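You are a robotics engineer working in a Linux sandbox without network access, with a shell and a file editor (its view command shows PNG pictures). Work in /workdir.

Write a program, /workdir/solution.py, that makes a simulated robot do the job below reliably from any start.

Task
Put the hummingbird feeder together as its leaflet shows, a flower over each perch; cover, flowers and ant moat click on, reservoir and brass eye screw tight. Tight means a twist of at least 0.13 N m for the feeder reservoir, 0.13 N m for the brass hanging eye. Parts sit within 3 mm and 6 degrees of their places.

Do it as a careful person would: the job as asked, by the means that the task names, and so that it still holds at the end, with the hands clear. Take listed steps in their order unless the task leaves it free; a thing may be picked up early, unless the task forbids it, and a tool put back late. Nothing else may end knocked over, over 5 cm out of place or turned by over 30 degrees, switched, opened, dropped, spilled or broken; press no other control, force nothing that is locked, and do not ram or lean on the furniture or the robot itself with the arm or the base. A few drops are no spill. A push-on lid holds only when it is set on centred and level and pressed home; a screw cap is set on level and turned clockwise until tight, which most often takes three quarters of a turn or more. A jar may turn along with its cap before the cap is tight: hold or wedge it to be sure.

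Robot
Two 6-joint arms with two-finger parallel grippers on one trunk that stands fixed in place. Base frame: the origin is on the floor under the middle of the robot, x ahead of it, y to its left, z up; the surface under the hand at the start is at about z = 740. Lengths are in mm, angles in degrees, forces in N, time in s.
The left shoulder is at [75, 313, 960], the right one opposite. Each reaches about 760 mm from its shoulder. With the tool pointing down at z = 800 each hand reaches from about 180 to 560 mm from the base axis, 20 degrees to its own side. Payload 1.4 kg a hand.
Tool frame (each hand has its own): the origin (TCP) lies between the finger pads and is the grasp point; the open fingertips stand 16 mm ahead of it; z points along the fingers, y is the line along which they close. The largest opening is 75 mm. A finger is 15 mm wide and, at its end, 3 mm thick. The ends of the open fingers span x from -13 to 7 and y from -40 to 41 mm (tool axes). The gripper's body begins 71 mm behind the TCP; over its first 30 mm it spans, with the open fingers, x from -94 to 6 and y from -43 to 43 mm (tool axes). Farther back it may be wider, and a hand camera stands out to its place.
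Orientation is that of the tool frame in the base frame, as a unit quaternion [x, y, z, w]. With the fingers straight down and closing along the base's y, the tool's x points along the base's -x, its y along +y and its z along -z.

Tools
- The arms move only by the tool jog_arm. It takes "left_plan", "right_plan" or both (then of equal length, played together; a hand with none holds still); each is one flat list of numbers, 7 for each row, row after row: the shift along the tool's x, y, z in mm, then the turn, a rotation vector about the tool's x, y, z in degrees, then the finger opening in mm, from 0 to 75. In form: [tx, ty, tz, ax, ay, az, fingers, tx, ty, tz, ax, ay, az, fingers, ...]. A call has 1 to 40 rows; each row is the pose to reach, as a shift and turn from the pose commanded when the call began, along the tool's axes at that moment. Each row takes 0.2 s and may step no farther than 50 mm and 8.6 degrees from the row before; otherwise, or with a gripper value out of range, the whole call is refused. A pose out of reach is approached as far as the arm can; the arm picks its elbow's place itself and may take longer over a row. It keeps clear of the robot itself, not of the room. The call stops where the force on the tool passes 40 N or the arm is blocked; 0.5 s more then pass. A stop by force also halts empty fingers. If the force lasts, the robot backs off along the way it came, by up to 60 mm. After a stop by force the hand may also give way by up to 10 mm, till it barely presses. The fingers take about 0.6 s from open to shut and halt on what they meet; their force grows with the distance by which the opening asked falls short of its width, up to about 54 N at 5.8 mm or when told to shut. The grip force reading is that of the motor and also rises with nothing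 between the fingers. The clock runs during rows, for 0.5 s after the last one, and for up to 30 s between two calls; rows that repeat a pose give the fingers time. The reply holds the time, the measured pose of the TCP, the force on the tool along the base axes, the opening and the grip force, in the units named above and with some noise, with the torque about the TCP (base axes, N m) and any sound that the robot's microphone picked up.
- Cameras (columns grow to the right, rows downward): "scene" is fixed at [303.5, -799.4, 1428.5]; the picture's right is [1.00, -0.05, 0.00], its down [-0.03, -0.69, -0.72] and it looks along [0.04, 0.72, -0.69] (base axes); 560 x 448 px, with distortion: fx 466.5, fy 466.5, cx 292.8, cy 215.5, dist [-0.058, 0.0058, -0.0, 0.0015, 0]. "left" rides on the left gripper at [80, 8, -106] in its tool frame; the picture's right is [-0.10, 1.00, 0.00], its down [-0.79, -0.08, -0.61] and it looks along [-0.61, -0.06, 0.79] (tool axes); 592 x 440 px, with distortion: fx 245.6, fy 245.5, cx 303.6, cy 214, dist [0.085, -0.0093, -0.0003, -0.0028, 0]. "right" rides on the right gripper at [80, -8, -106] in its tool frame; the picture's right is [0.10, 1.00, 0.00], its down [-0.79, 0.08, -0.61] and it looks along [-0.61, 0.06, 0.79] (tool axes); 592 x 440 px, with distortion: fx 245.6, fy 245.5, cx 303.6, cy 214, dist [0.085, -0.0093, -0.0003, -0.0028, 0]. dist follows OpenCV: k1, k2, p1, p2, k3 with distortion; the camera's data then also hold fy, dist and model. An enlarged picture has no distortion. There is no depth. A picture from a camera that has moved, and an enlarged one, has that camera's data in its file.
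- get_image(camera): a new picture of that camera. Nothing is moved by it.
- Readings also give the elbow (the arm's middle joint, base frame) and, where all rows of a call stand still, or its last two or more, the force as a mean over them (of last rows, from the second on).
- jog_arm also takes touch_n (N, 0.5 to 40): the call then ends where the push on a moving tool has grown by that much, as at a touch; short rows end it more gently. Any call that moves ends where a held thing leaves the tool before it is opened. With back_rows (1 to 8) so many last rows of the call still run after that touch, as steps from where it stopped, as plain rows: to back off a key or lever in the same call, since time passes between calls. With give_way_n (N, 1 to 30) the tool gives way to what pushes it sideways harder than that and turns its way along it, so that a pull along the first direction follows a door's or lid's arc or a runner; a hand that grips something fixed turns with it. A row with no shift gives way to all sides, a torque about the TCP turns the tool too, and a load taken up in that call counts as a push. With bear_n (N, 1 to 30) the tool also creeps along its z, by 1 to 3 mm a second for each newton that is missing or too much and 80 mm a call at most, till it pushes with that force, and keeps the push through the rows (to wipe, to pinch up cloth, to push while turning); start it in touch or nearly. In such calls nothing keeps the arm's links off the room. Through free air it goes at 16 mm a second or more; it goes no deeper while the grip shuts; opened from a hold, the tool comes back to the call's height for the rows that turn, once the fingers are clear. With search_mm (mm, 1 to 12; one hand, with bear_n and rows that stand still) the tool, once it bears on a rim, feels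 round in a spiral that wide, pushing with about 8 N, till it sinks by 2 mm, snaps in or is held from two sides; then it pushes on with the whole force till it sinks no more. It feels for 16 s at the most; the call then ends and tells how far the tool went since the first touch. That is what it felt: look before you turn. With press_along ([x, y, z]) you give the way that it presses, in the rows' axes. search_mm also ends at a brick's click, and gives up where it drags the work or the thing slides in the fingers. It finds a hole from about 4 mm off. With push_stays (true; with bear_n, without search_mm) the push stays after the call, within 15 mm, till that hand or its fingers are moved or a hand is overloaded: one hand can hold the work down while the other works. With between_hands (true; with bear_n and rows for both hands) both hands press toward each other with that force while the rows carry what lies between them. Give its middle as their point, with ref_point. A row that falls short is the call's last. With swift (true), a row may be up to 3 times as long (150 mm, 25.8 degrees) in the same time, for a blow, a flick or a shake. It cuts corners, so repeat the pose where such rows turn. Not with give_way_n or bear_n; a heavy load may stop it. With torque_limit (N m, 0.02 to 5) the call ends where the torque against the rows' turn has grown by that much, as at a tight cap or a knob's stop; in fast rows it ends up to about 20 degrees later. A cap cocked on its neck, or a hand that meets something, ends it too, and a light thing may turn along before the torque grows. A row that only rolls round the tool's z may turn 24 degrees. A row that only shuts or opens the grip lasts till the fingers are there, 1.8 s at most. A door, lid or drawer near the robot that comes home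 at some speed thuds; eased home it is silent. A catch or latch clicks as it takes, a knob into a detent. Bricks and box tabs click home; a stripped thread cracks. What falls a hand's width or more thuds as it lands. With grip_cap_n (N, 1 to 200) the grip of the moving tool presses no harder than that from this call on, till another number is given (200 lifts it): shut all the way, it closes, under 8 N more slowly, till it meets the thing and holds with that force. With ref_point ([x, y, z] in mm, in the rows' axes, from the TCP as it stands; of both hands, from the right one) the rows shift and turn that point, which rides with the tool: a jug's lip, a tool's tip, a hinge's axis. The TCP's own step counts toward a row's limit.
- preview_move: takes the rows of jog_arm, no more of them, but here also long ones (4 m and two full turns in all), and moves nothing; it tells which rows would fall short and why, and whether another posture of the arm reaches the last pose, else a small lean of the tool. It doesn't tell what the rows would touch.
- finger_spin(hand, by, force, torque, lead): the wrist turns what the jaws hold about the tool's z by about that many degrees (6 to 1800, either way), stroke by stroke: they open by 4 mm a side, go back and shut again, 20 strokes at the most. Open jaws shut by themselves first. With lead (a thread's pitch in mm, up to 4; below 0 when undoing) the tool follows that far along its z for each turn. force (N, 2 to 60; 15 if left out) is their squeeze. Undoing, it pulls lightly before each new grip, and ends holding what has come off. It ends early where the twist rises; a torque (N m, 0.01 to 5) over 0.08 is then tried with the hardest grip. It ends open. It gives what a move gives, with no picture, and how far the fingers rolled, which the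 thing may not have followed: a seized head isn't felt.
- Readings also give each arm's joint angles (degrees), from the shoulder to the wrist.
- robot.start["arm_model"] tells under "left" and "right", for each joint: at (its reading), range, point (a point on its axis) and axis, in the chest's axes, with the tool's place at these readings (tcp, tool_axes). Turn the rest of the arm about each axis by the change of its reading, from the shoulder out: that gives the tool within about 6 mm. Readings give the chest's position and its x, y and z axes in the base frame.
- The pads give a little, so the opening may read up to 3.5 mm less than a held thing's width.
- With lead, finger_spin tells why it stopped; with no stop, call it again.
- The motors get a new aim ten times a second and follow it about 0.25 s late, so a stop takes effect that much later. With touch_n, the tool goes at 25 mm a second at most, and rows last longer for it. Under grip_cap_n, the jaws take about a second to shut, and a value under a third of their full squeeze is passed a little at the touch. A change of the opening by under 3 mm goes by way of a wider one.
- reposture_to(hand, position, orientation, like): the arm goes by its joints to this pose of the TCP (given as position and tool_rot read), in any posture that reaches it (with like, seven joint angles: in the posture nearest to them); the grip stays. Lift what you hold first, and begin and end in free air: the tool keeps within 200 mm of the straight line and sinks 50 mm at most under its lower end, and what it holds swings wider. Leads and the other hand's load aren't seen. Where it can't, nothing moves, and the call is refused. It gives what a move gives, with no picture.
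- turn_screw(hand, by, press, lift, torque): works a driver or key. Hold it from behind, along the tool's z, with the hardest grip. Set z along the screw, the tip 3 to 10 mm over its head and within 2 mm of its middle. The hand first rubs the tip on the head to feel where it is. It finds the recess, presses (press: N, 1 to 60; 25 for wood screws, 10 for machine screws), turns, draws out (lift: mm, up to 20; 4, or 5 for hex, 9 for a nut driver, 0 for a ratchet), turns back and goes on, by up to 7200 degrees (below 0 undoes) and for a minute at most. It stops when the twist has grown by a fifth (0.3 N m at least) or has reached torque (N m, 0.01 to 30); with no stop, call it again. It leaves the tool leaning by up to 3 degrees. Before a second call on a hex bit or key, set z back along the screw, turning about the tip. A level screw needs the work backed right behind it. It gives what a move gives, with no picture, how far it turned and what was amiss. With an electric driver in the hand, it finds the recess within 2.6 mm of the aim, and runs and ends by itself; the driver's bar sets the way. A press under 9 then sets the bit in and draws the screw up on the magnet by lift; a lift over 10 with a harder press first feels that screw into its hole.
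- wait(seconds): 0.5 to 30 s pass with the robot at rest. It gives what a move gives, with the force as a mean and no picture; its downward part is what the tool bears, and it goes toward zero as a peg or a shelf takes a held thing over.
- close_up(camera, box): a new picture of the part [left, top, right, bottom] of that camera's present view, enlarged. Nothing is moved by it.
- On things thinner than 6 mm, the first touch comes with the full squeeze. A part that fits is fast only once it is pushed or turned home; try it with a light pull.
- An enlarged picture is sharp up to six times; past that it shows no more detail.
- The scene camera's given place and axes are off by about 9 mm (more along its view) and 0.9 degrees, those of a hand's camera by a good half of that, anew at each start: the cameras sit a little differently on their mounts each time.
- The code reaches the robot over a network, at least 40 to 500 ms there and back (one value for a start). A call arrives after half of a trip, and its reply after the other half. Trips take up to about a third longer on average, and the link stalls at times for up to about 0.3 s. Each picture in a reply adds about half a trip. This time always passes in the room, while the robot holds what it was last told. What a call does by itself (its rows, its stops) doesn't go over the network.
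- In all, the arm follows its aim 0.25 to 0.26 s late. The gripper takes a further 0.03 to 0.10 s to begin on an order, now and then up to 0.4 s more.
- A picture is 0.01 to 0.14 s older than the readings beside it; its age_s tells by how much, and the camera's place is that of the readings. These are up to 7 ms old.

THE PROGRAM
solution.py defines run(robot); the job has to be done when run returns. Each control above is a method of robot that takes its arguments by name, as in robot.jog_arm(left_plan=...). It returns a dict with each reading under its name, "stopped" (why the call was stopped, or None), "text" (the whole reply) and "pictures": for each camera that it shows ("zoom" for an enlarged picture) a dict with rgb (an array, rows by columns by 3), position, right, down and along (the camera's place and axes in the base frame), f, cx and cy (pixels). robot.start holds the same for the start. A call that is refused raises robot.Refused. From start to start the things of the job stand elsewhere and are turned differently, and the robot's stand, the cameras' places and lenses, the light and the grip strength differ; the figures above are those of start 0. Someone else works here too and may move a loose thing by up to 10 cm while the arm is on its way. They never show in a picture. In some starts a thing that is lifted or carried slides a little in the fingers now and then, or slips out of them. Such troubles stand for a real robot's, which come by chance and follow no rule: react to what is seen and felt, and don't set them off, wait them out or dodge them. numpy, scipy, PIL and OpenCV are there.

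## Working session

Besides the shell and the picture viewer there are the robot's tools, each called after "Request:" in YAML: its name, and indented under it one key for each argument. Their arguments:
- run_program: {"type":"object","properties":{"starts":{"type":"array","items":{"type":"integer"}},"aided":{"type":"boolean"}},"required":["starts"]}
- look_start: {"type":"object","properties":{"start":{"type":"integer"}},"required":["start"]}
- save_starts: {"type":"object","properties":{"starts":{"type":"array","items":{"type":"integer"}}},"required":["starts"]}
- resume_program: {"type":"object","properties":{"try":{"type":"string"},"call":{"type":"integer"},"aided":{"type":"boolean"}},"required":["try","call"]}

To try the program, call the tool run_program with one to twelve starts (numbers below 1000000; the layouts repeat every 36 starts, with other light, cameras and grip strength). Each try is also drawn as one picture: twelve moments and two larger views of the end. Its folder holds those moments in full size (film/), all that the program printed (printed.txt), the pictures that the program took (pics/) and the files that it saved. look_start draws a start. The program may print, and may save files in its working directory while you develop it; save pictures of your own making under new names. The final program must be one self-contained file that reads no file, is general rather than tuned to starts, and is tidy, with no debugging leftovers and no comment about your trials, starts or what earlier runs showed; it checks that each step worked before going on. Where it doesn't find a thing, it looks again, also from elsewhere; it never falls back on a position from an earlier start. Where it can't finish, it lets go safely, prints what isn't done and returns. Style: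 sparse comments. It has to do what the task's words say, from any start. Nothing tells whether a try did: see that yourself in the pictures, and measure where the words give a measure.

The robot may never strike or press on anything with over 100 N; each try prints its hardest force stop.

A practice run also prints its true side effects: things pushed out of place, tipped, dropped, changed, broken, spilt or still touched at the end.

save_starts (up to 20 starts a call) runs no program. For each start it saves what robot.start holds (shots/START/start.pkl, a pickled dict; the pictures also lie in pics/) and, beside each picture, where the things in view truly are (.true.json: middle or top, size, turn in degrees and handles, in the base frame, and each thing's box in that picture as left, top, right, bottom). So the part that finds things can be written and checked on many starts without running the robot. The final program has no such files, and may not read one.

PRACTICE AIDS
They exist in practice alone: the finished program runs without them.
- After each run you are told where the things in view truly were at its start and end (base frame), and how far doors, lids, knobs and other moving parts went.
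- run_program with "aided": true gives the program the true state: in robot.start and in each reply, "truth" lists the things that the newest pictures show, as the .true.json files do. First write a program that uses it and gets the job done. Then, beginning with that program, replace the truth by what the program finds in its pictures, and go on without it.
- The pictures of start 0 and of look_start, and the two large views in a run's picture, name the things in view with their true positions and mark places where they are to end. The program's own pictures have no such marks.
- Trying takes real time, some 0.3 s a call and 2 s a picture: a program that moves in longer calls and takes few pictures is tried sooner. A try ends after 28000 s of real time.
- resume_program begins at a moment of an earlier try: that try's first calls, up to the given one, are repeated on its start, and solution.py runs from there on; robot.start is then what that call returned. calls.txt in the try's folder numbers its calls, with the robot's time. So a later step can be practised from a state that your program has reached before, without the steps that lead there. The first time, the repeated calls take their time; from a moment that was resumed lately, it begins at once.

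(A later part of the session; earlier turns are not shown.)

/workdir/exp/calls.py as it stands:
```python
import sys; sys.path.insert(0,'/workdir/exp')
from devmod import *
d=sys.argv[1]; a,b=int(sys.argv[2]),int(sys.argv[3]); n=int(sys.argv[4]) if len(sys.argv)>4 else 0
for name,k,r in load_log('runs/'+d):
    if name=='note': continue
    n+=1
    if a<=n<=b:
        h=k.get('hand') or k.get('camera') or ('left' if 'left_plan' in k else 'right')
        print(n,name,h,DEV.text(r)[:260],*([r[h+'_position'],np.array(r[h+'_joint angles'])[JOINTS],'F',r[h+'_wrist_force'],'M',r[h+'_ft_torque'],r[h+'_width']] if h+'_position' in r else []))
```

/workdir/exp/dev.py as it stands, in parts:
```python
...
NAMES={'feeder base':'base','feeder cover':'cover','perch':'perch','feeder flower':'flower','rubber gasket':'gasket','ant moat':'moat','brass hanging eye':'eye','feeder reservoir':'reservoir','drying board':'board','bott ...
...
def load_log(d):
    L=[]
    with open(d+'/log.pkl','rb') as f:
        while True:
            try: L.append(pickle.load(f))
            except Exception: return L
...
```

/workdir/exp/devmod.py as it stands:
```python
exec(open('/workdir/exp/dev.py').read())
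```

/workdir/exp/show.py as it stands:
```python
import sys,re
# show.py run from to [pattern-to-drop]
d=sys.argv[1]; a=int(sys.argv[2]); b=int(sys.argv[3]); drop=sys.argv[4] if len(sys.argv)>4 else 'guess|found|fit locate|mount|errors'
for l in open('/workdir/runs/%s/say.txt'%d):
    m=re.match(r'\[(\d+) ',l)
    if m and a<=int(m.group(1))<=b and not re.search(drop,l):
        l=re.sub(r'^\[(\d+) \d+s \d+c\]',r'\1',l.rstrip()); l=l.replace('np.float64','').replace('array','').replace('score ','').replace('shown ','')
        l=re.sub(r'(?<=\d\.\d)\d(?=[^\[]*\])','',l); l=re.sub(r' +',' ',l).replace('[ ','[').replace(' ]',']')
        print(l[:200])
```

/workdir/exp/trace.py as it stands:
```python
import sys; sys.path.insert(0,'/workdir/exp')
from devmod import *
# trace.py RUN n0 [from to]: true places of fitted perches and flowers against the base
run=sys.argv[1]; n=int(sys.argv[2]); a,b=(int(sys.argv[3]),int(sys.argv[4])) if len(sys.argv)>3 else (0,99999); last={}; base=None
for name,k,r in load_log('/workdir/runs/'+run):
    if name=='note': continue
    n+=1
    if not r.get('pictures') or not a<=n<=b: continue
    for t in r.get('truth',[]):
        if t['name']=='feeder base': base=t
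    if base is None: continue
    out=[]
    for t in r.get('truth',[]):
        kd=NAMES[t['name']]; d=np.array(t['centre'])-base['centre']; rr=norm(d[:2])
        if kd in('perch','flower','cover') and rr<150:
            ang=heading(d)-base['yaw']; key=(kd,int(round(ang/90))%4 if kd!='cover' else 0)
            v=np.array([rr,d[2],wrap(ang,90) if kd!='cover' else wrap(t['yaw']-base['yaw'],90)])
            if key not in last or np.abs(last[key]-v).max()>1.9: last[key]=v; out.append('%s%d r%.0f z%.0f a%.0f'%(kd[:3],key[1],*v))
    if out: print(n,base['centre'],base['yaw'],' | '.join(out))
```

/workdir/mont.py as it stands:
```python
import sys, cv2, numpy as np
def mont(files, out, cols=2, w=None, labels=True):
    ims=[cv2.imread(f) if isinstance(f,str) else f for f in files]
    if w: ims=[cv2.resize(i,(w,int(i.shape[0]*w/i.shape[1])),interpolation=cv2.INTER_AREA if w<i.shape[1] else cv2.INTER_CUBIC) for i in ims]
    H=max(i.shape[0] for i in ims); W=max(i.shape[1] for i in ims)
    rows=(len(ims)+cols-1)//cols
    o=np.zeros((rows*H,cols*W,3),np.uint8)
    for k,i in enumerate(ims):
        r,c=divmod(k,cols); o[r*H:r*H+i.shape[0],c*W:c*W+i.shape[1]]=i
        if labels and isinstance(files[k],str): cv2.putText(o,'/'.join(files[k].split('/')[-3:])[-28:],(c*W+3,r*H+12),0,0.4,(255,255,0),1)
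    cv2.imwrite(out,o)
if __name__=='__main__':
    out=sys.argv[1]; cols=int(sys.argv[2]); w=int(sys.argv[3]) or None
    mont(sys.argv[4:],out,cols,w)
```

View /workdir/tmp/m.png

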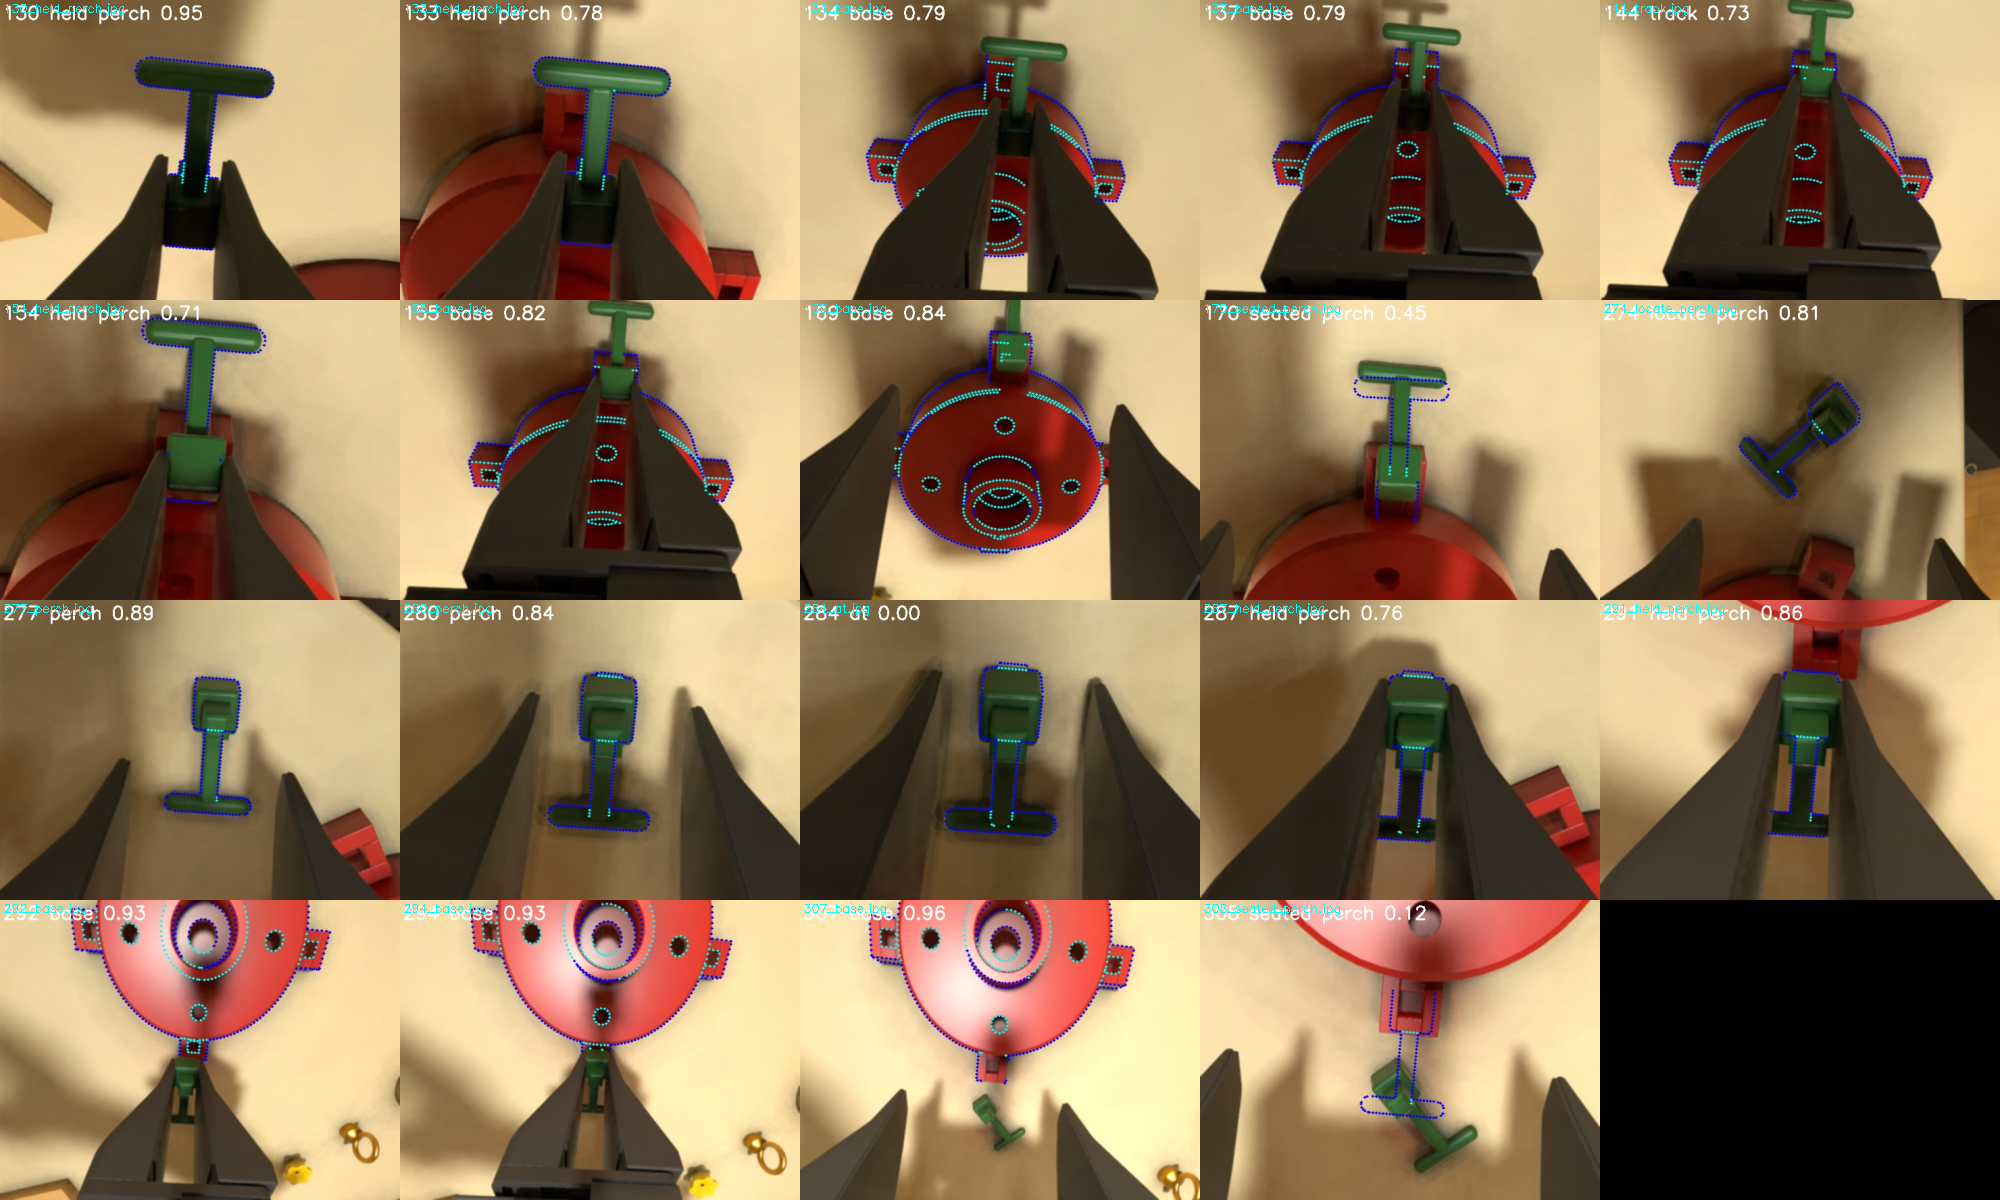

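```bash
cd /workdir && python3 exp/show.py 045_start11 250 690 'guess|mount|errors|settle|fit track|shows|fit seated res|fit held|fit base|found|at grasp|peck' | cut -c1-170; python3 exp/trace.py 045_start11 0 | cut -c1-150 | tail -22
```

```text
255 fit seated perch 0.08 0.80 [0.5 -1.1 1.1 0.4 -0.0 -0.2]
255 ===== perch
258 fit locate perch 1.00 1.00 [-4.4 -5.7 -0.9 -0.3 -0.2 8.4]
259 fit locate reservoir 0.05 1.00 [-35.9 -34.1 28.7 -46.2 81.3 46.3]
259 plan perch [489. -0. 747.] tilt 23 cost 16.8 left lean 10 w 17.3 open 39.3 tool 10 > 11 VIA [363. 265.]
264 fit perch 0.93 1.00 [1.3 2.8 1.1 -0.2 0.9 0.2]
267 fit perch 0.80 1.00 [0.2 0.3 -0.1 0.0 -0.1 -0.2]
271 gripped 13.8 of 17.3
273 hold 0.09, other 0.13
280 fit locate perch 0.59 1.00 [19.4 9.6 -5.2 -74.8 39.5 10.4]
281 fit locate reservoir 0.00 0.00 [0. 0. 0. 0. 0. 0.]
281 plan perch [510. 8. 749.] tilt 89 cost 35.6 left lean 90 w 17.3 open 39.3 tool 18 > 18 VIA [340. 283.]
284 fit perch 0.37 0.41 [1.2 1.9 0.3 -0.0 -0.5 -4.7]
285 fit locate perch 0.00 0.00 [0. 0. 0. 0. 0. 0.]
285 TROUBLE the perch is not where it was locate:135 < sight:86 < fetch:127 < fit_part:135 < step:344 < assemble:369
323 fit locate base 0.96 0.97 [-0.1 0.4 -1.4 -0.1 -0.0 0.0]
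325 base stays 0.7
325 ===== perch
328 fit locate perch 0.71 0.70 [0.2 -2.0 3.6 4.5 -0.9 -2.8]
328 plan perch [367. 19. 748.] tilt 26 cost 2.5 right lean 0 w 14 open 36 tool 26 > 0
332 fit perch 0.53 0.75 [1.3 0.7 -0.0 -0.6 0.8 -1.2]
333 fit locate perch 0.73 0.73 [3.1 0.9 -2.6 -3.2 7.6 -2.1]
335 fit perch 0.72 0.81 [-2.4 -0.9 -0.2 1.7 -1.1 0.8]
339 gripped 19.9 of 14.0
345 fit locate perch 0.84 0.70 [-0.3 0.7 -1.4 -4.8 0.9 3.]
345 plan perch [366. 19. 749.] tilt 28 cost 4.7 right lean 0 w 14 open 36 tool 28 > 0
348 fit perch 0.75 0.76 [-3.6 -1.2 -1.2 0.8 0.4 3.7]
351 fit perch 0.64 0.79 [-0.0 0.9 0.7 0.3 -0.0 1.5]
358 gripped 12.9 of 14.0
375 down [-0.9 -1.7 5.5 -0.4 0.3 -0.0] [-0.3 1. 5.9]
376 push 2 [-0.9 -1.8 5.5 -0.4 0.3 -0.0] [0.8 2.4 4.3] 0
382 fit seated perch 0.92 0.98 [-2.2 -2.6 6.3 1.0 -8.4 -0.1]
382 ===== perch
386 fit locate perch 0.50 1.00 [-5.8 3.3 7.2 -84.7 22.3 11.0]
387 fit locate flower 0.59 0.40 [2.0 -1.5 -1.1 1.4 -0.9 1.2]
388 fit locate reservoir 0.13 0.61 [18.6 12.4 -27.2 -26.3 -89.5 37.4]
388 plan perch [501. 7. 757.] tilt 90 cost 23.7 left lean 50 w 17.3 open 26.3 tool 43 > 35 VIA [341. 283.]
392 fit perch 0.00 0.74 [0. 0. 0. 0. 0. 0.]
393 fit locate perch 0.00 0.00 [0. 0. 0. 0. 0. 0.]
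393 TROUBLE the perch is not where it was locate:135 < sight:86 < fetch:127 < fit_part:135 < step:344 < assemble:369
430 fit locate base 0.96 0.95 [0.1 -0.1 -0.7 -0.1 -0.1 -0.2]
432 base stays 7.1
432 ===== perch
436 fit locate perch 1.00 1.00 [2.3 6.1 -3.0 -0.6 -0.0 3.1]
437 fit locate perch 0.66 0.61 [6.5 0.4 -6.4 -22.5 -8.5 -20.8]
437 plan perch [603. -57. 746.] tilt 24 cost 19.5 right lean -60 w 14 open 23 tool 36 > 37 VIA [365. -440.]
440 fit perch 0.93 0.80 [3.3 -2.8 -1.7 0.7 -0.0 0.0]
444 fit perch 0.95 0.89 [-1.5 4.0 -2.3 0.4 0.4 -0.0]
449 did not arrive [2.6 0.6 3.7 0.2 -0.1 0.1]
453 fit locate perch 0.98 1.00 [-5.3 7.6 -0.0 -0.4 -0.3 -10.3]
453 plan perch [600. -55. 746.] tilt 24 cost 19.9 right lean -30 w 17.3 open 39.3 tool 30 > 17 VIA [359. -469.]
456 fit perch 1.00 1.00 [1.0 0.2 -0.7 -0.0 -0.0 -0.1]
458 fit perch 0.99 1.00 [-0.5 -0.1 -2.8 0.1 -0.0 0.2]
462 gripped 13.2 of 17.3
464 hold 0.12, other 0.39
471 fit locate perch 0.99 1.00 [8.7 3.3 -9.3 1.0 -0.1 27.0]
471 plan perch [597. -51. 745.] tilt 24 cost 19.8 left lean -30 w 14 open 36 tool 39 > 12 VIA [365. 264.]
475 fit perch 0.99 1.00 [1.3 4.7 1.3 1.7 0.3 -0.4]
477 fit perch 0.94 0.98 [-0.0 0.9 -0.2 -0.1 -0.0 -0.4]
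482 gripped 12.7 of 14.0
490 set down perch [365. 264.] [-2.7 0.0 1.0 -0.0 0.3 -0.0] [-0.5 0.6 6.8]
496 fit locate perch 0.92 1.00 [-6.9 5.6 -4.7 -21.5 -15.2 -5.2]
496 plan perch [357. 285. 746.] tilt 23 cost 1.9 left lean 0 w 14 open 36 tool 23 > 0
499 fit perch 1.00 1.00 [-0.1 -0.9 1.8 -0.7 -1.2 0.3]
502 fit perch 0.98 1.00 [0.5 0.9 0.3 -0.0 -0.2 0.1]
506 gripped 12.9 of 14.0
511 hold 0.67, other 0.72
522 down [-1.1 0.5 -0.2 -0.3 -0.0 0.0] [-0.7 1.3 6.4]
523 push 2 [-1.2 0.5 -0.2 -0.3 -0.0 0.0] [1. -0.4 5.5] 0
529 fit seated perch 0.99 0.76 [-0.1 0.2 0.5 -0.9 1.0 -0.3]
529 ===== perch
533 fit locate perch 0.88 1.00 [-0.4 4.1 1.2 -0.2 -0.2 -0.2]
533 plan perch [253. -240. 747.] tilt 23 cost 2.7 right lean -10 w 14 open 36 tool 13 > 10
533 route right spare 9.0 ends -6.0 stops 1
533 refused [32.2 3.6 140.0 33.8 90.2 -45.8] [41.5 4.1 142.5 36.4 102.2 -64.5]
534 TROUBLE the right arm fell short steer:135 < jump:106 < travel:50 < fetch:125 < fit_part:135 < step:344
572 fit locate base 0.96 0.90 [0.7 -1.1 -1. 0.1 -0.2 0.2]
574 base stays 3.5
574 ===== perch
578 fit locate perch 0.91 1.00 [0.1 0.6 -0.9 -0.3 0.2 -0.1]
578 plan perch [252. -244. 746.] tilt 24 cost 4.9 right lean 0 w 14 open 36 tool 24 > 0
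581 fit perch 1.00 1.00 [-1.2 1.6 1.0 -0.1 0.7 -0.4]
584 fit perch 0.98 1.00 [1.4 1.3 0.2 0.5 0.1 -0.1]
588 gripped 12.8 of 14.0
616 down [0.3 -1.1 0.8 1.0 0.5 0.6] [0.3 0.2 3.5]
617 push 2 [0.2 -1.1 0.8 1.1 0.5 0.6] [1.2 2.1 6.3] 0
623 fit seated perch 1.00 0.86 [0.1 -0.5 1.8 2.9 3.2 0.9]
623 ===== perch
627 fit locate perch 0.70 1.00 [0.6 -0.8 -11.0 -56.0 169.3 -10.1]
627 plan perch [618. -108. 744.] tilt 2 cost 21.7 right lean 30 w 17.3 open 31.3 tool 16 > 26 VIA [530. 98.]
630 fit perch 0.39 0.93 [5.8 1.0 -0.0 -0.3 -0.0 -12.7]
631 fit locate perch 0.61 1.00 [-0.9 1.0 8.2 -17.4 86.2 2.0]
631 plan perch [616. -107. 749.] tilt 87 cost 41.0 right lean -110 w 17.3 open 31.3 tool 34 > 34 VIA [501. 94.]
634 fit perch 0.23 1.00 [2.4 -2.0 -0.6 0.0 0.0 4.0]
635 fit locate perch 0.00 0.00 [0. 0. 0. 0. 0. 0.]
635 TROUBLE the perch is not where it was locate:135 < sight:86 < fetch:127 < fit_part:135 < step:344 < assemble:369
672 fit locate base 0.96 0.88 [0.7 0.2 -0.3 -0.0 -0.2 -0.0]
674 base stays 4.6
674 ===== perch
678 fit locate perch 0.49 1.00 [-3.6 2.4 1.9 -41.4 62.7 18.3]
678 plan perch [613. -106. 751.] tilt 79 cost 39.5 right lean -100 w 17.3 open 39.3 tool 34 > 34 VIA [501. 94.]
681 fit perch 0.26 1.00 [0.2 -0.3 -0.3 -0.3 -0.2 2.7]
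682 fit locate perch 0.36 1.00 [2.8 -2.4 -3.7 50.7 -58.9 -4.6]
682 plan perch [618. -106. 747.] tilt 23 cost 22.2 right lean -30 w 17.3 open 39.3 tool 32 > 26 VIA [513. 85.]
685 fit perch 0.23 1.00 [0.0 1.5 0.2 0.0 -0.1 -4.9]
686 fit locate perch 0.29 1.00 [4.6 1.4 -2.7 -2.9 3.3 14.2]
686 TROUBLE the perch is not where it was locate:135 < sight:86 < fetch:127 < fit_part:135 < step:344 < assemble:369
688 end
117 [313.0, 78.0, 754.0] -135.0 cov0 r9 z60 a2
122 [313.0, 78.0, 754.0] -135.0 cov0 r2 z34 a1
139 [312.0, 78.0, 754.0] -135.0 cov0 r0 z24 a1
161 [312.0, 78.0, 754.0] -135.0 per1 r88 z50 a2
164 [312.0, 78.0, 754.0] -135.0 per1 r83 z22 a-0
175 [312.0, 78.0, 754.0] -135.0 per1 r82 z16 a1
194 [312.0, 78.0, 754.0] -135.0 per1 r83 z20 a2
200 [312.0, 78.0, 754.0] -135.0 per1 r83 z16 a1
222 [312.0, 78.0, 754.0] -135.0 per1 r83 z18 a2
234 [312.0, 78.0, 754.0] -135.0 per1 r83 z16 a2
254 [309.0, 81.0, 754.0] -136.0 per1 r86 z0 a-1
360 [307.0, 79.0, 754.0] -138.0 per1 r87 z39 a1
363 [307.0, 79.0, 754.0] -138.0 per0 r77 z61 a0
366 [307.0, 79.0, 754.0] -138.0 per0 r87 z24 a1
381 [307.0, 79.0, 754.0] -138.0 per0 r87 z7 a-0
511 [307.0, 79.0, 754.0] -138.0 per2 r80 z51 a-4
515 [307.0, 79.0, 754.0] -138.0 per2 r84 z19 a2
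528 [306.0, 79.0, 754.0] -138.0 per2 r84 z4 a-0
593 [306.0, 79.0, 754.0] -138.0 per1 r80 z47 a-2
597 [306.0, 79.0, 754.0] -138.0 per1 r89 z19 a-2
607 [306.0, 79.0, 754.0] -138.0 per1 r85 z15 a0
622 [306.0, 78.0, 754.0] -138.0 per1 r85 z3 a0
```

```bash
cd /workdir && cat > exp/moved.py <<'E'
import sys; sys.path.insert(0,'/workdir/exp')
from devmod import *
# moved.py RUN kind...: when single things of these kinds changed
run=sys.argv[1]; ks=sys.argv[2:]; n=0; last={}
for name,k,r in load_log('/workdir/runs/'+run):
    if name=='note': continue
    n+=1
    if not r.get('pictures'): continue
    for t in r.get('truth',[]):
        kd=NAMES[t['name']]
        if kd in ks:
            v=np.r_[t['centre'],t.get('tilt',0) or 0]
            old=last.setdefault(kd,[])
            near=[o for o in old if norm(o[0]-v)<3.5]
            if near: near[0][1]=n
            else: print(n,kd,v,t['yaw'],'(before: seen at %s)'%(old[-1][1] if old else '-')); old.append([v,n])
E
python3 exp/moved.py 045_start11 reservoir stand board;  python3 exp/moved.py 045_start3 board stand leaflet
```

```text
6 reservoir [503.  83. 802.   0.] 152.0 (before: seen at -)
6 stand [485. 250. 748.   0.] -90.0 (before: seen at -)
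6 board [ 395. -235.  749.    0.] -90.0 (before: seen at -)
392 reservoir [488. -44. 768.  90.] -39.0 (before: seen at 388)
475 reservoir [456. -36. 768.  90.] -45.0 (before: seen at 471)
6 stand [485. 200. 748.   0.] -90.0 (before: seen at -)
6 board [ 354. -311.  749.    0.] -78.0 (before: seen at -)
28 leaflet [721. -81. 873.   0.] -97.0 (before: seen at -)
346 board [ 358. -311.  749.    0.] -79.0 (before: seen at 342)
352 board [ 363. -311.  749.    0.] -79.0 (before: seen at 346)
432 board [ 358. -316.  749.    0.] -78.0 (before: seen at 427)
```

```bash
cd /workdir && python3 exp/show.py 045_start11 150 260 'guess|mount|errors|settle|fit track|found|at grasp' | cut -c1-170; cd runs/045_start11/dbg; python3 /workdir/mont.py /workdir/tmp/m.png 5 380 {161_held_perch,164_base,255_seated_perch,258_locate_perch,259_locate_reservoir,270_at,273_held_perch,280_locate_perch,281_locate_reservoir,285_locate_perch,360_held_perch,382_seated_perch,386_locate_perch,388_locate_reservoir,392_perch}.jpg; ls | tr '\n' ' ' | cut -c1-1500
```

```text
150 fit perch 0.93 1.00 [-0.1 1.8 0.0 0.6 -0.0 -0.1]
156 gripped 12.8 of 14.0
158 fit held perch 0.85 0.60 [-1.2 -0.4 -0.5 -0.2 -0.0 0.3]
161 fit held perch 0.78 0.60 [-0.4 -0.0 0.3 0.1 0.1 -0.2]
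162 fit base 0.97 0.46 [-2.8 -1.0 -0.7 -0.1 -0.0 0.3]
164 fit base 0.97 0.59 [2.3 0.2 -0.1 0.3 0.2 -0.2]
172 peck perch [0. 0.] rise -0.0 [1.6 2.1 6.1] [-0.0 0.1 0.0] [-0.0 0.1 -0.] F [-1.8 -1.6 4.2]
176 fit base 0.96 0.59 [1.1 0.1 1.7 0.2 -0.0 -0.0]
180 peck perch [0. 0.] rise -0.0 [-0.3 -0.1 -0.5] [-0.5 0.6 -1.6] [-0.6 0.7 -1.6] F [-0.9 -0.1 5.3]
184 fit held perch 0.89 0.41 [-0.1 -0.3 0.0 0.3 -0.5 -0.3]
185 fit base 0.96 0.59 [-0.4 -0.0 0.4 0.1 0.1 -0.0]
190 peck perch [0. 0.] rise -0.0 [-0.3 -0.1 -0.2] [-0.8 -0.7 -2.1] [-0.9 -0.8 -2.3] F [1.3 -0.9 3.1]
196 peck perch [0.7 -0.5] rise 1.2 [2.1 1.2 4.8] [-0.6 -1.7 -1.2] [-0.5 -1.6 -1.6] F [-0.4 -0.3 3.5]
208 peck perch [1. -0.7] rise 1.8 [0.9 -0.3 1.1] [0.5 -0.8 -0.0] [0.5 -0.7 -0.4] F [-0.4 0.4 6.8]
212 fit held perch 0.86 0.42 [-0.0 0.0 0.0 -0.0 -0. -0.0]
213 fit base 0.96 0.59 [-0.0 0.1 0.1 0.1 0.0 0.0]
218 peck perch [0. 0.] rise -0.0 [-0.2 -0.1 -0.7] [-0.0 -0.0 -2.1] [-0.0 -0.0 -2.1] F [0.2 -0.8 6.3]
230 peck perch [1. -0.7] rise 1.2 [1.3 0.7 2.2] [0.3 -0.3 -0.7] [0.4 -0.2 -1.0] F [0.5 -0.1 6.7]
237 peck perch [1.2 -1.] rise 1.8 [1.6 -0.3 0.9] [1.6 -0.4 0.7] F [-1.4 -0.6 1.9]
241 hold 0.72, other 0.80
241 fit held perch 0.80 0.49 [-4.5 0.2 5.9 0.3 -1.5 0.1]
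242 fit base 0.95 0.59 [0.1 -0.1 -0.3 0.1 0.1 -0.]
247 peck perch [0. 0.] rise -0.0 [-1.4 -1.3 -4.0] [-2.3 -2.4 -6.8] F [-0.1 -0.3 4.6]
248 down [-2.0 -2.2 4.4 -0.4 0.5 -0.1] [0.9 0.5 7.6]
249 push 2 [-2.2 -2.4 4.3 -0.4 0.6 -0.1] [-1. -1.3 7.2] 0
254 fit base 0.91 0.63 [-4.1 1.7 0.8 -0.2 0.0 -0.8]
255 fit seated perch 0.08 0.80 [0.5 -1.1 1.1 0.4 -0.0 -0.2]
255 shows perch 0.75 0.37
255 ===== perch
258 fit locate perch 1.00 1.00 [-4.4 -5.7 -0.9 -0.3 -0.2 8.4]
259 fit locate reservoir 0.05 1.00 [-35.9 -34.1 28.7 -46.2 81.3 46.3]
259 plan perch [489. -0. 747.] tilt 23 cost 16.8 left lean 10 w 17.3 open 39.3 tool 10 > 11 VIA [363. 265.]
049_locate_base.jpg 052_locate_base.jpg 055_locate_base.jpg 058_locate_base.jpg 061_locate_base.jpg 065_locate_base.jpg 068_locate_base.jpg 071_locate_base.jpg 074_locate_base.jpg 078_base.jpg 081_base.jpg 084_at.jpg 087_held_base.jpg 090_held_base.jpg 099_locate_base.jpg 102_locate_cover.jpg 105_cover.jpg 108_cover.jpg 111_at.jpg 114_held_cover.jpg 117_held_cover.jpg 118_base.jpg 122_base.jpg 139_base.jpg 139_holes.jpg 140_seated_cover.jpg 144_locate_perch.jpg 147_perch.jpg 150_perch.jpg 155_at.jpg 158_held_perch.jpg 161_held_perch.jpg 162_base.jpg 164_base.jpg 175_track.jpg 176_base.jpg 184_held_perch.jpg 185_base.jpg 194_track.jpg 200_track.jpg 212_held_perch.jpg 213_base.jpg 222_track.jpg 234_track.jpg 241_held_perch.jpg 242_base.jpg 254_base.jpg 255_seated_perch.jpg 258_locate_perch.jpg 259_locate_reservoir.jpg 264_perch.jpg 267_perch.jpg 270_at.jpg 273_held_perch.jpg 280_locate_perch.jpg 281_locate_reservoir.jpg 284_perch.jpg 285_locate_perch.jpg 323_locate_base.jpg 324_base.jpg 325_seated_reservoir.jpg 328_locate_perch.jpg 332_perch.jpg 333_locate_perch.jpg 335_perch.jpg 338_at.jpg 345_locate_perch.jpg 348_perch.jpg 351_perch.jpg 357_at.jpg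 360_held_perch.jpg 363_held_perch.jpg 364_base.jpg 366_base.jpg 381_base.jpg 382_seated_perch.jpg 386_locate_perch.jpg 387_locate_flower.jpg 388_locate_reservoir.jpg 392_perch.jpg 393_locate_perch.jpg 430_locate_base.jpg 431_base.jpg 432_seated_reservoir.jpg 436_locate_perch.jpg 437_locate_perch.jpg 440_perch.jpg 444_perch.jpg 453_l
```

View /workdir/tmp/m.png

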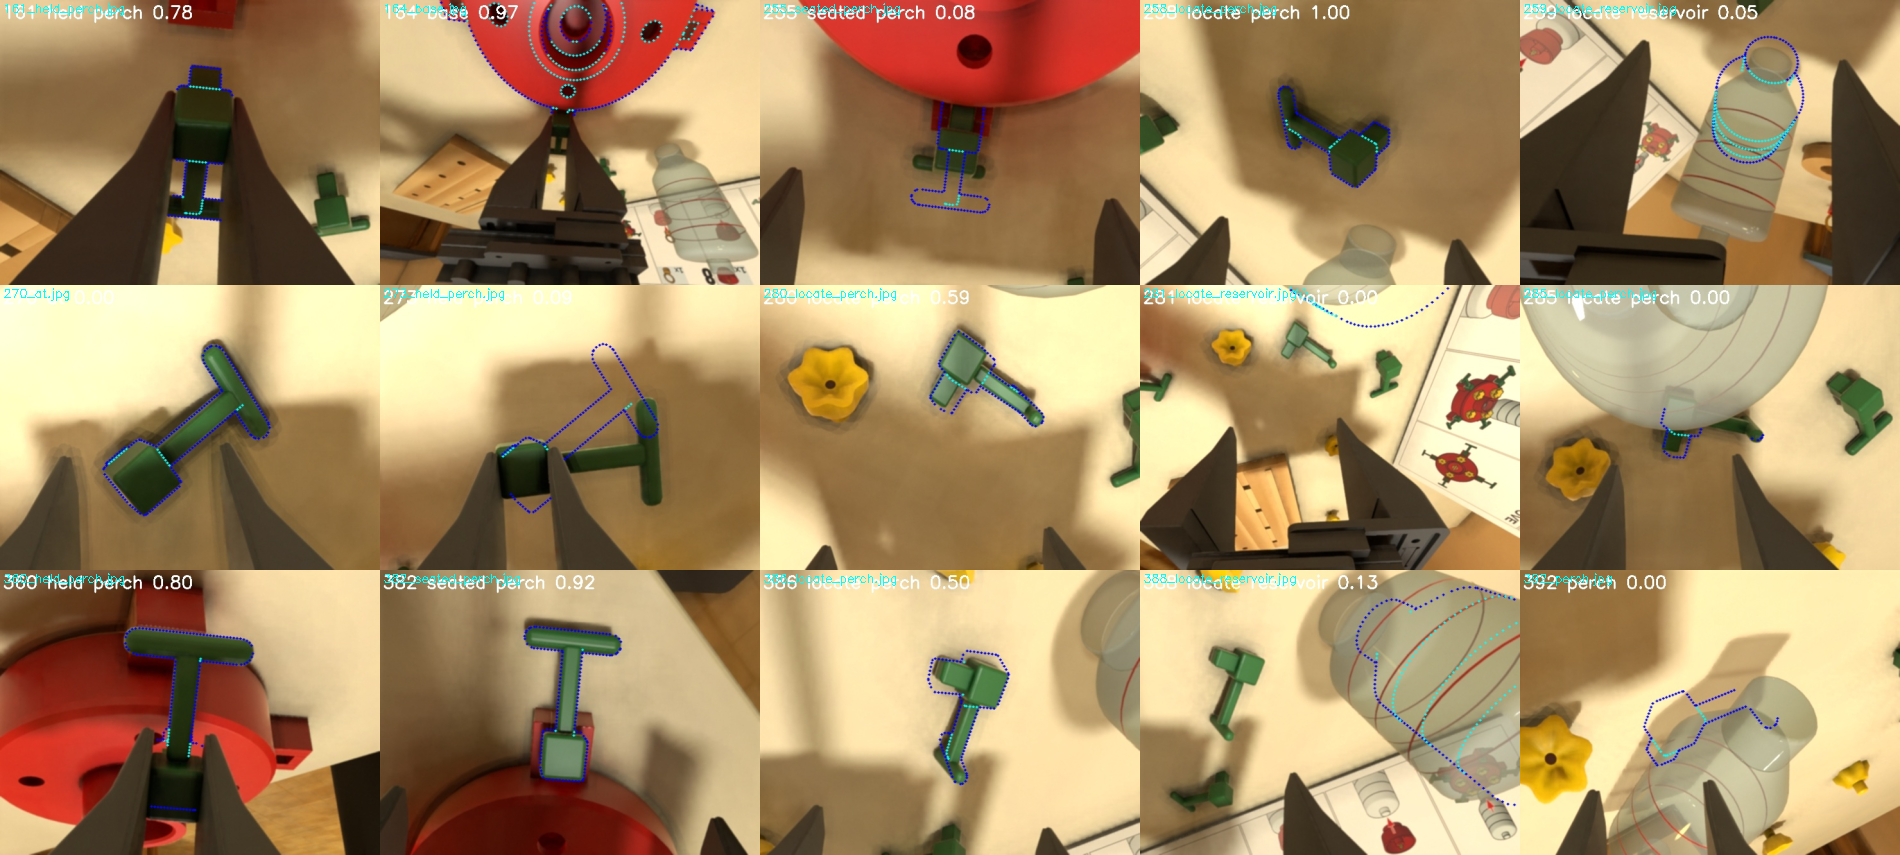

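```bash
cd /workdir && grep -h "found reservoir" runs/045_start11/say.txt | sed 's/np.float64//g;s/array//g' | cut -c1-150; python3 exp/show.py 045_start11 386 392 'xx' | cut -c1-150;  python3 exp/calls.py 045_start11 389 391 | cut -c1-250; echo; python3 exp/show.py 045_start12 120 160 'mount|errors|settle|fit track|shows|fit seated res|found|at grasp' | cut -c1-150; python3 exp/show.py 045_start12 755 935 'mount|errors|settle|fit track|shows|fit seated res|found (per|flo|eye|moa)|at grasp' | cut -c1-170
```

```text
[45 42s 7c] found reservoir [((0.72), ([495.,  88., 802.])), ((0.12), ([551.,  73., 768.]))]
[74 83s 30c] found reservoir [((0.76), ([516.,  75., 802.])), ((0.03), ([520., 129., 768.]))]
[319 399s 75c] found reservoir [((0.17), ([545.,  50., 768.])), ((0.07), ([544., 130., 768.]))]
[325 410s 96c] found reservoir [((0.17), ([546.,  50., 768.])), ((0.05), ([500.,  82., 802.]))]
[426 554s 129c] found reservoir [((0.49), ([481., -47., 768.])), ((0.0), ([ 208., -276.,  802.]))]
[432 568s 150c] found reservoir [((0.49), ([481., -47., 768.])), ((0.0), ([ 208., -276.,  802.]))]
[568 755s 181c] found reservoir [((0.43), ([451., -49., 768.])), ((0.0), ([266.,  93., 768.]))]
[574 764s 195c] found reservoir [((0.43), ([451., -49., 768.])), ((0.01), ([ 401., -103.,  802.]))]
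[668 891s 219c] found reservoir [((0.56), ([452., -40., 768.])), ((0.14), ([ 428., -102.,  802.]))]
[674 905s 244c] found reservoir [((0.55), ([452., -40., 768.])), ((0.14), ([ 428., -102.,  802.]))]
386 guess 0.63 z 20.7 -> 0.43 overlap 0.70
386 guess 0.60 z 22.5 -> 0.50 overlap 0.70
386 guess 0.49 z 11.9 -> 0.26 overlap 0.51
386 guess 0.48 z 13.0 -> 0.42 overlap 0.60
386 fit locate perch 0.50 1.00 [-5.8 3.3 7.2 -84.7 22.3 11.0]
387 guess 0.60 z 3.3 -> 0.59 overlap 0.94
387 guess 0.49 z 21.0 -> 0.21 overlap 0.74
387 guess 0.46 z 0.0 -> 0.18 overlap 0.70
387 guess 0.44 z 6.5 -> 0.14 overlap 0.68
387 fit locate flower 0.59 0.40 [2.0 -1.5 -1.1 1.4 -0.9 1.2]
388 guess 0.74 z 28.0 -> 0.14 overlap 0.65
388 guess 0.58 z 0.0 -> 0.13 overlap 0.75
388 fit locate reservoir 0.13 0.61 [18.6 12.4 -27.2 -26.3 -89.5 37.4]
388 plan perch [501. 7. 757.] tilt 90 cost 23.7 left lean 50 w 17.3 open 26.3 tool 43 > 35 VIA [341. 283.]
392 fit perch 0.00 0.74 [0. 0. 0. 0. 0. 0.]
389 reposture_to right  [281.9, -486.4, 992.8] [-34.4   8.3  92.5  75.5  91.4 -33.6] F [1.0, -1.0, -0.4] M [-0.03, -0.05, -0.01] 74.6
390 reposture_to left  [466.4, 64.4, 796.4] [ 24.4  35.5 108.    8.6  60.1 -72.5] F [1.1, 0.3, 0.8] M [0.06, 0.09, 0.05] 74.8
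391 jog_arm left  [475.6, 60.3, 801.5] [ 24.2  35.5 108.    6.2  59.4 -74.2] F [0.2, -0.1, 0.9] M [0.02, 0.02, 0.06] 26.7

124 fit held base 0.89 0.75 [0.0 0.0 -0.0 -0.1 0.1 0.0]
128 set down base [340. 25.] [-0.7 -0.7 0.4 -0.0 0.2 0.1] [-1.5 -1.1 5.6]
135 guess base [6. -0.4 0. 0. 0. 0.7] [(0.9), (0.9)]
135 fit locate base 0.98 1.00 [4.1 0.8 0.8 0.1 -0.9 0.7]
135 ===== cover
138 guess 0.85 z 0.0 -> 0.99 overlap 0.97
138 fit locate cover 0.99 1.00 [-0.3 -2.1 -0.4 -0.0 0.6 -90.3]
138 plan cover [362. 322. 756.] tilt 0 cost 0.5 left lean 0 w 42 open 64 tool 0 > 0
141 fit cover 0.99 0.99 [0.8 2.1 0.0 0.3 0.1 0.0]
144 fit cover 0.93 0.96 [-0.7 0.5 -1. 0.3 0.2 -0.0]
149 gripped 41.0 of 42.0
151 fit held cover 0.96 0.84 [-0.4 0.4 -0.9 -0.5 -0.3 -0.0]
154 fit held cover 0.95 0.84 [0.0 0.0 -0.2 -0.0 0.1 -0.0]
155 fit base 0.47 0.25 [-1.2 -1.0 0.0 -0.1 0.0 -0.7]
156 guess base [9. -8.5 0. 0.0 -0.0 -15.] [(0.4), (0.4)]
156 fit locate base 0.47 0.17 [3.5 -4.1 1.3 0.7 -0.0 -9.0]
156 TROUBLE the base is not where it was locate:135 < sight:86 < enter:102 < fit_part:138 < step:344 < assemble:369
757 guess 0.89 z 0.0 -> 0.47 overlap 0.75
757 fit locate gasket 0.47 1.00 [2.7 -5.8 0.2 -0.4 0.7 -0.]
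757 plan gasket [343. 202. 743.] tilt 0 cost 2.0 left lean 0 w 29 open 51 tool 0 > 0
760 fit gasket 0.43 1.00 [-0.2 -1.9 0.1 -0.0 -0.1 -0.5]
761 guess 0.86 z 0.0 -> 0.95 overlap 0.84
761 fit locate gasket 0.95 1.00 [-3.2 -0.7 1.0 -0.5 -0.0 -1.1]
765 fit gasket 0.29 1.00 [3.0 -0.0 -0.2 0.0 -0.0 0.2]
766 guess 0.91 z 0.0 -> 0.32 overlap 0.56
766 fit locate gasket 0.32 1.00 [3.9 2.2 -0.3 0.8 0.6 -1.4]
766 TROUBLE the gasket is not where it was locate:135 < sight:86 < take:35 < fetch:131 < fit_part:135 < step:344
799 found reservoir [((0.62), ([534., -8., 802.])), ((0.03), ([540., -65., 768.]))]
799 base guesses [(1, ([331., 20.])), ((0.5), ([334., 36.])), ((0.36), ([324., 22.])), ((0.31), ([330., 27.])), ((0.3), ([331., 23.])), ((0.01), ([459., -840.]))]
803 guess base [5.5 2. 0. -0. -0. 0.7] [(0.8), (0.8)]
803 fit locate base 0.88 0.72 [5.4 2.2 -0.2 0.2 -0.6 0.7]
804 fit base 0.88 0.73 [-0.0 0.0 -0. 0.1 -0.3 0.0]
805 found gasket [((0.53), ([551., 99., 743.])), ((0.27), ([345., 207., 743.]))]
805 found reservoir [((0.62), ([534., -9., 802.])), ((0.03), ([540., -65., 768.]))]
805 base stays 1.3
805 ===== gasket
810 fit locate gasket 0.00 0.00 [0. 0. 0. 0. 0. 0.]
810 TROUBLE the gasket is not where it was locate:135 < examine:166 < fetch:122 < fit_part:135 < step:344 < assemble:369
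843 found reservoir [((0.93), ([536., -8., 802.])), ((0.05), ([259., 40., 802.]))]
843 base guesses [(1, ([335., 22.])), ((0.39), ([327., 20.])), ((0.34), ([329., 19.])), ((0.15), ([318., 18.])), ((0.11), ([322., 20.])), ((0.11), ([326., 28.])), ((0.04)
847 guess base [0.5 0. 0. 0. 0. 0.] [(0.9), (0.9)]
847 fit locate base 0.95 0.73 [0.4 0.2 -0.2 0.1 -0.4 0.1]
848 fit base 0.90 0.73 [-0.0 0.0 0.0 0.1 -0.3 0.0]
849 found gasket [((0.37), ([341., 208., 743.])), ((0.14), ([550., 100., 743.]))]
849 found reservoir [((0.93), ([536., -8., 802.])), ((0.05), ([259., 40., 802.]))]
849 base stays 1.3
849 ===== gasket
852 guess 0.92 z 0.0 -> 0.94 overlap 0.94
852 fit locate gasket 0.94 1.00 [-0.6 -9.1 0.1 0.4 -0.0 3.6]
852 plan gasket [340. 199. 743.] tilt 0 cost 2.0 left lean 0 w 29 open 51 tool 0 > 0
855 fit gasket 0.96 1.00 [1.3 0.6 0.8 0.0 0.0 -0.0]
858 fit gasket 0.97 1.00 [-0.7 0.2 0.6 0.0 -0.0 -0.3]
863 gripped 27.6 of 29.0
865 fit held gasket 0.97 0.81 [-0.7 -0.7 -1.1 -0.8 -0.1 0.0]
868 fit held gasket 0.96 0.81 [0.0 -0.0 -0.0 0.2 0.0 -0.0]
869 fit base 0.93 0.62 [-4.0 -1.1 -0.9 0.1 0.1 -0.4]
872 fit base 0.95 0.57 [1.0 -0.8 -0.2 -0.2 0.2 -0.1]
879 peck gasket [0. 0.] rise -0.0 [0.4 -0.4 2.6] [-0.6 0.4 -0.4] F [-1.8 1.3 2.9]
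884 fit base 0.93 0.67 [-3.1 3.7 0.5 -0.0 0.0 -0.0]
885 fit seated gasket 0.00 0.00 [0. 0. 0. 0. 0. 0.]
885 base stays 1.1
885 ===== reservoir
888 guess 0.33 z 28.0 -> 0.06 overlap 0.28
888 fit locate reservoir 0.06 1.00 [38.8 -30.8 23.0 103.8 38.4 -103.5]
888 TROUBLE the reservoir is not where it was locate:135 < examine:166 < fetch:122 < fit_part:135 < step:344 < assemble:369
921 found reservoir [((0.15), ([539., -8., 802.])), ((0.05), ([267., 9., 768.]))]
921 base guesses [(1, ([331., 23.])), ((0.44), ([324., 22.])), ((0.36), ([325., 25.])), ((0.32), ([327., 17.])), ((0.3), ([328., 27.])), ((0.04), ([516., 591.])), ((0.02)
925 guess base [2. 0. 0. 0. 0. 0.] [(0.9), (0.9)]
925 fit locate base 0.91 0.67 [2.3 -0. -0.1 0. -0.4 0.6]
926 fit base 0.89 0.68 [-0.2 -0.0 0.0 -0.0 -0.1 -0.0]
927 found reservoir [((0.16), ([537., -8., 802.])), ((0.07), ([588., -33., 768.]))]
927 base stays 1.2
927 ===== reservoir
930 guess 0.45 z 28.0 -> 0.08 overlap 0.63
930 guess 0.34 z 0.0 -> 0.05 overlap 0.45
930 guess 0.34 z 28.0 -> 0.08 overlap 0.29
930 guess 0.32 z 0.0 -> 0.02 overlap 0.29
930 fit locate reservoir 0.08 0.81 [204.0 -60.4 26.4 -117.1 20.1 116.6]
930 TROUBLE the reservoir is not where it was locate:135 < examine:166 < fetch:122 < fit_part:135 < step:344 < assemble:369
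932 end
```

```bash
cd /workdir && python3 exp/moved.py 045_start12 gasket reservoir; cd runs; python3 /workdir/mont.py /workdir/tmp/m.png 5 380 045_start12/dbg/{156_*,76[0-9]_*,810_*,888_*,930_*}.jpg 045_start5/dbg/109_*.jpg 045_start16/dbg/383_*.jpg 045_start6/dbg/414_*.jpg 045_start17/dbg/101[67]_*.jpg
```

```text
6 gasket [341. 200. 743.   0.] -10.0 (before: seen at -)
6 reservoir [536.  -8. 802.   0.] 168.0 (before: seen at -)
865 gasket [341. 200. 786.   1.] -9.0 (before: seen at 862)
868 gasket [329.  20. 828.   0.] -22.0 (before: seen at 865)
872 gasket [331.  21. 800.   0.] -22.0 (before: seen at 869)
884 gasket [329.  24. 778.   0.] -24.0 (before: seen at 872)
```

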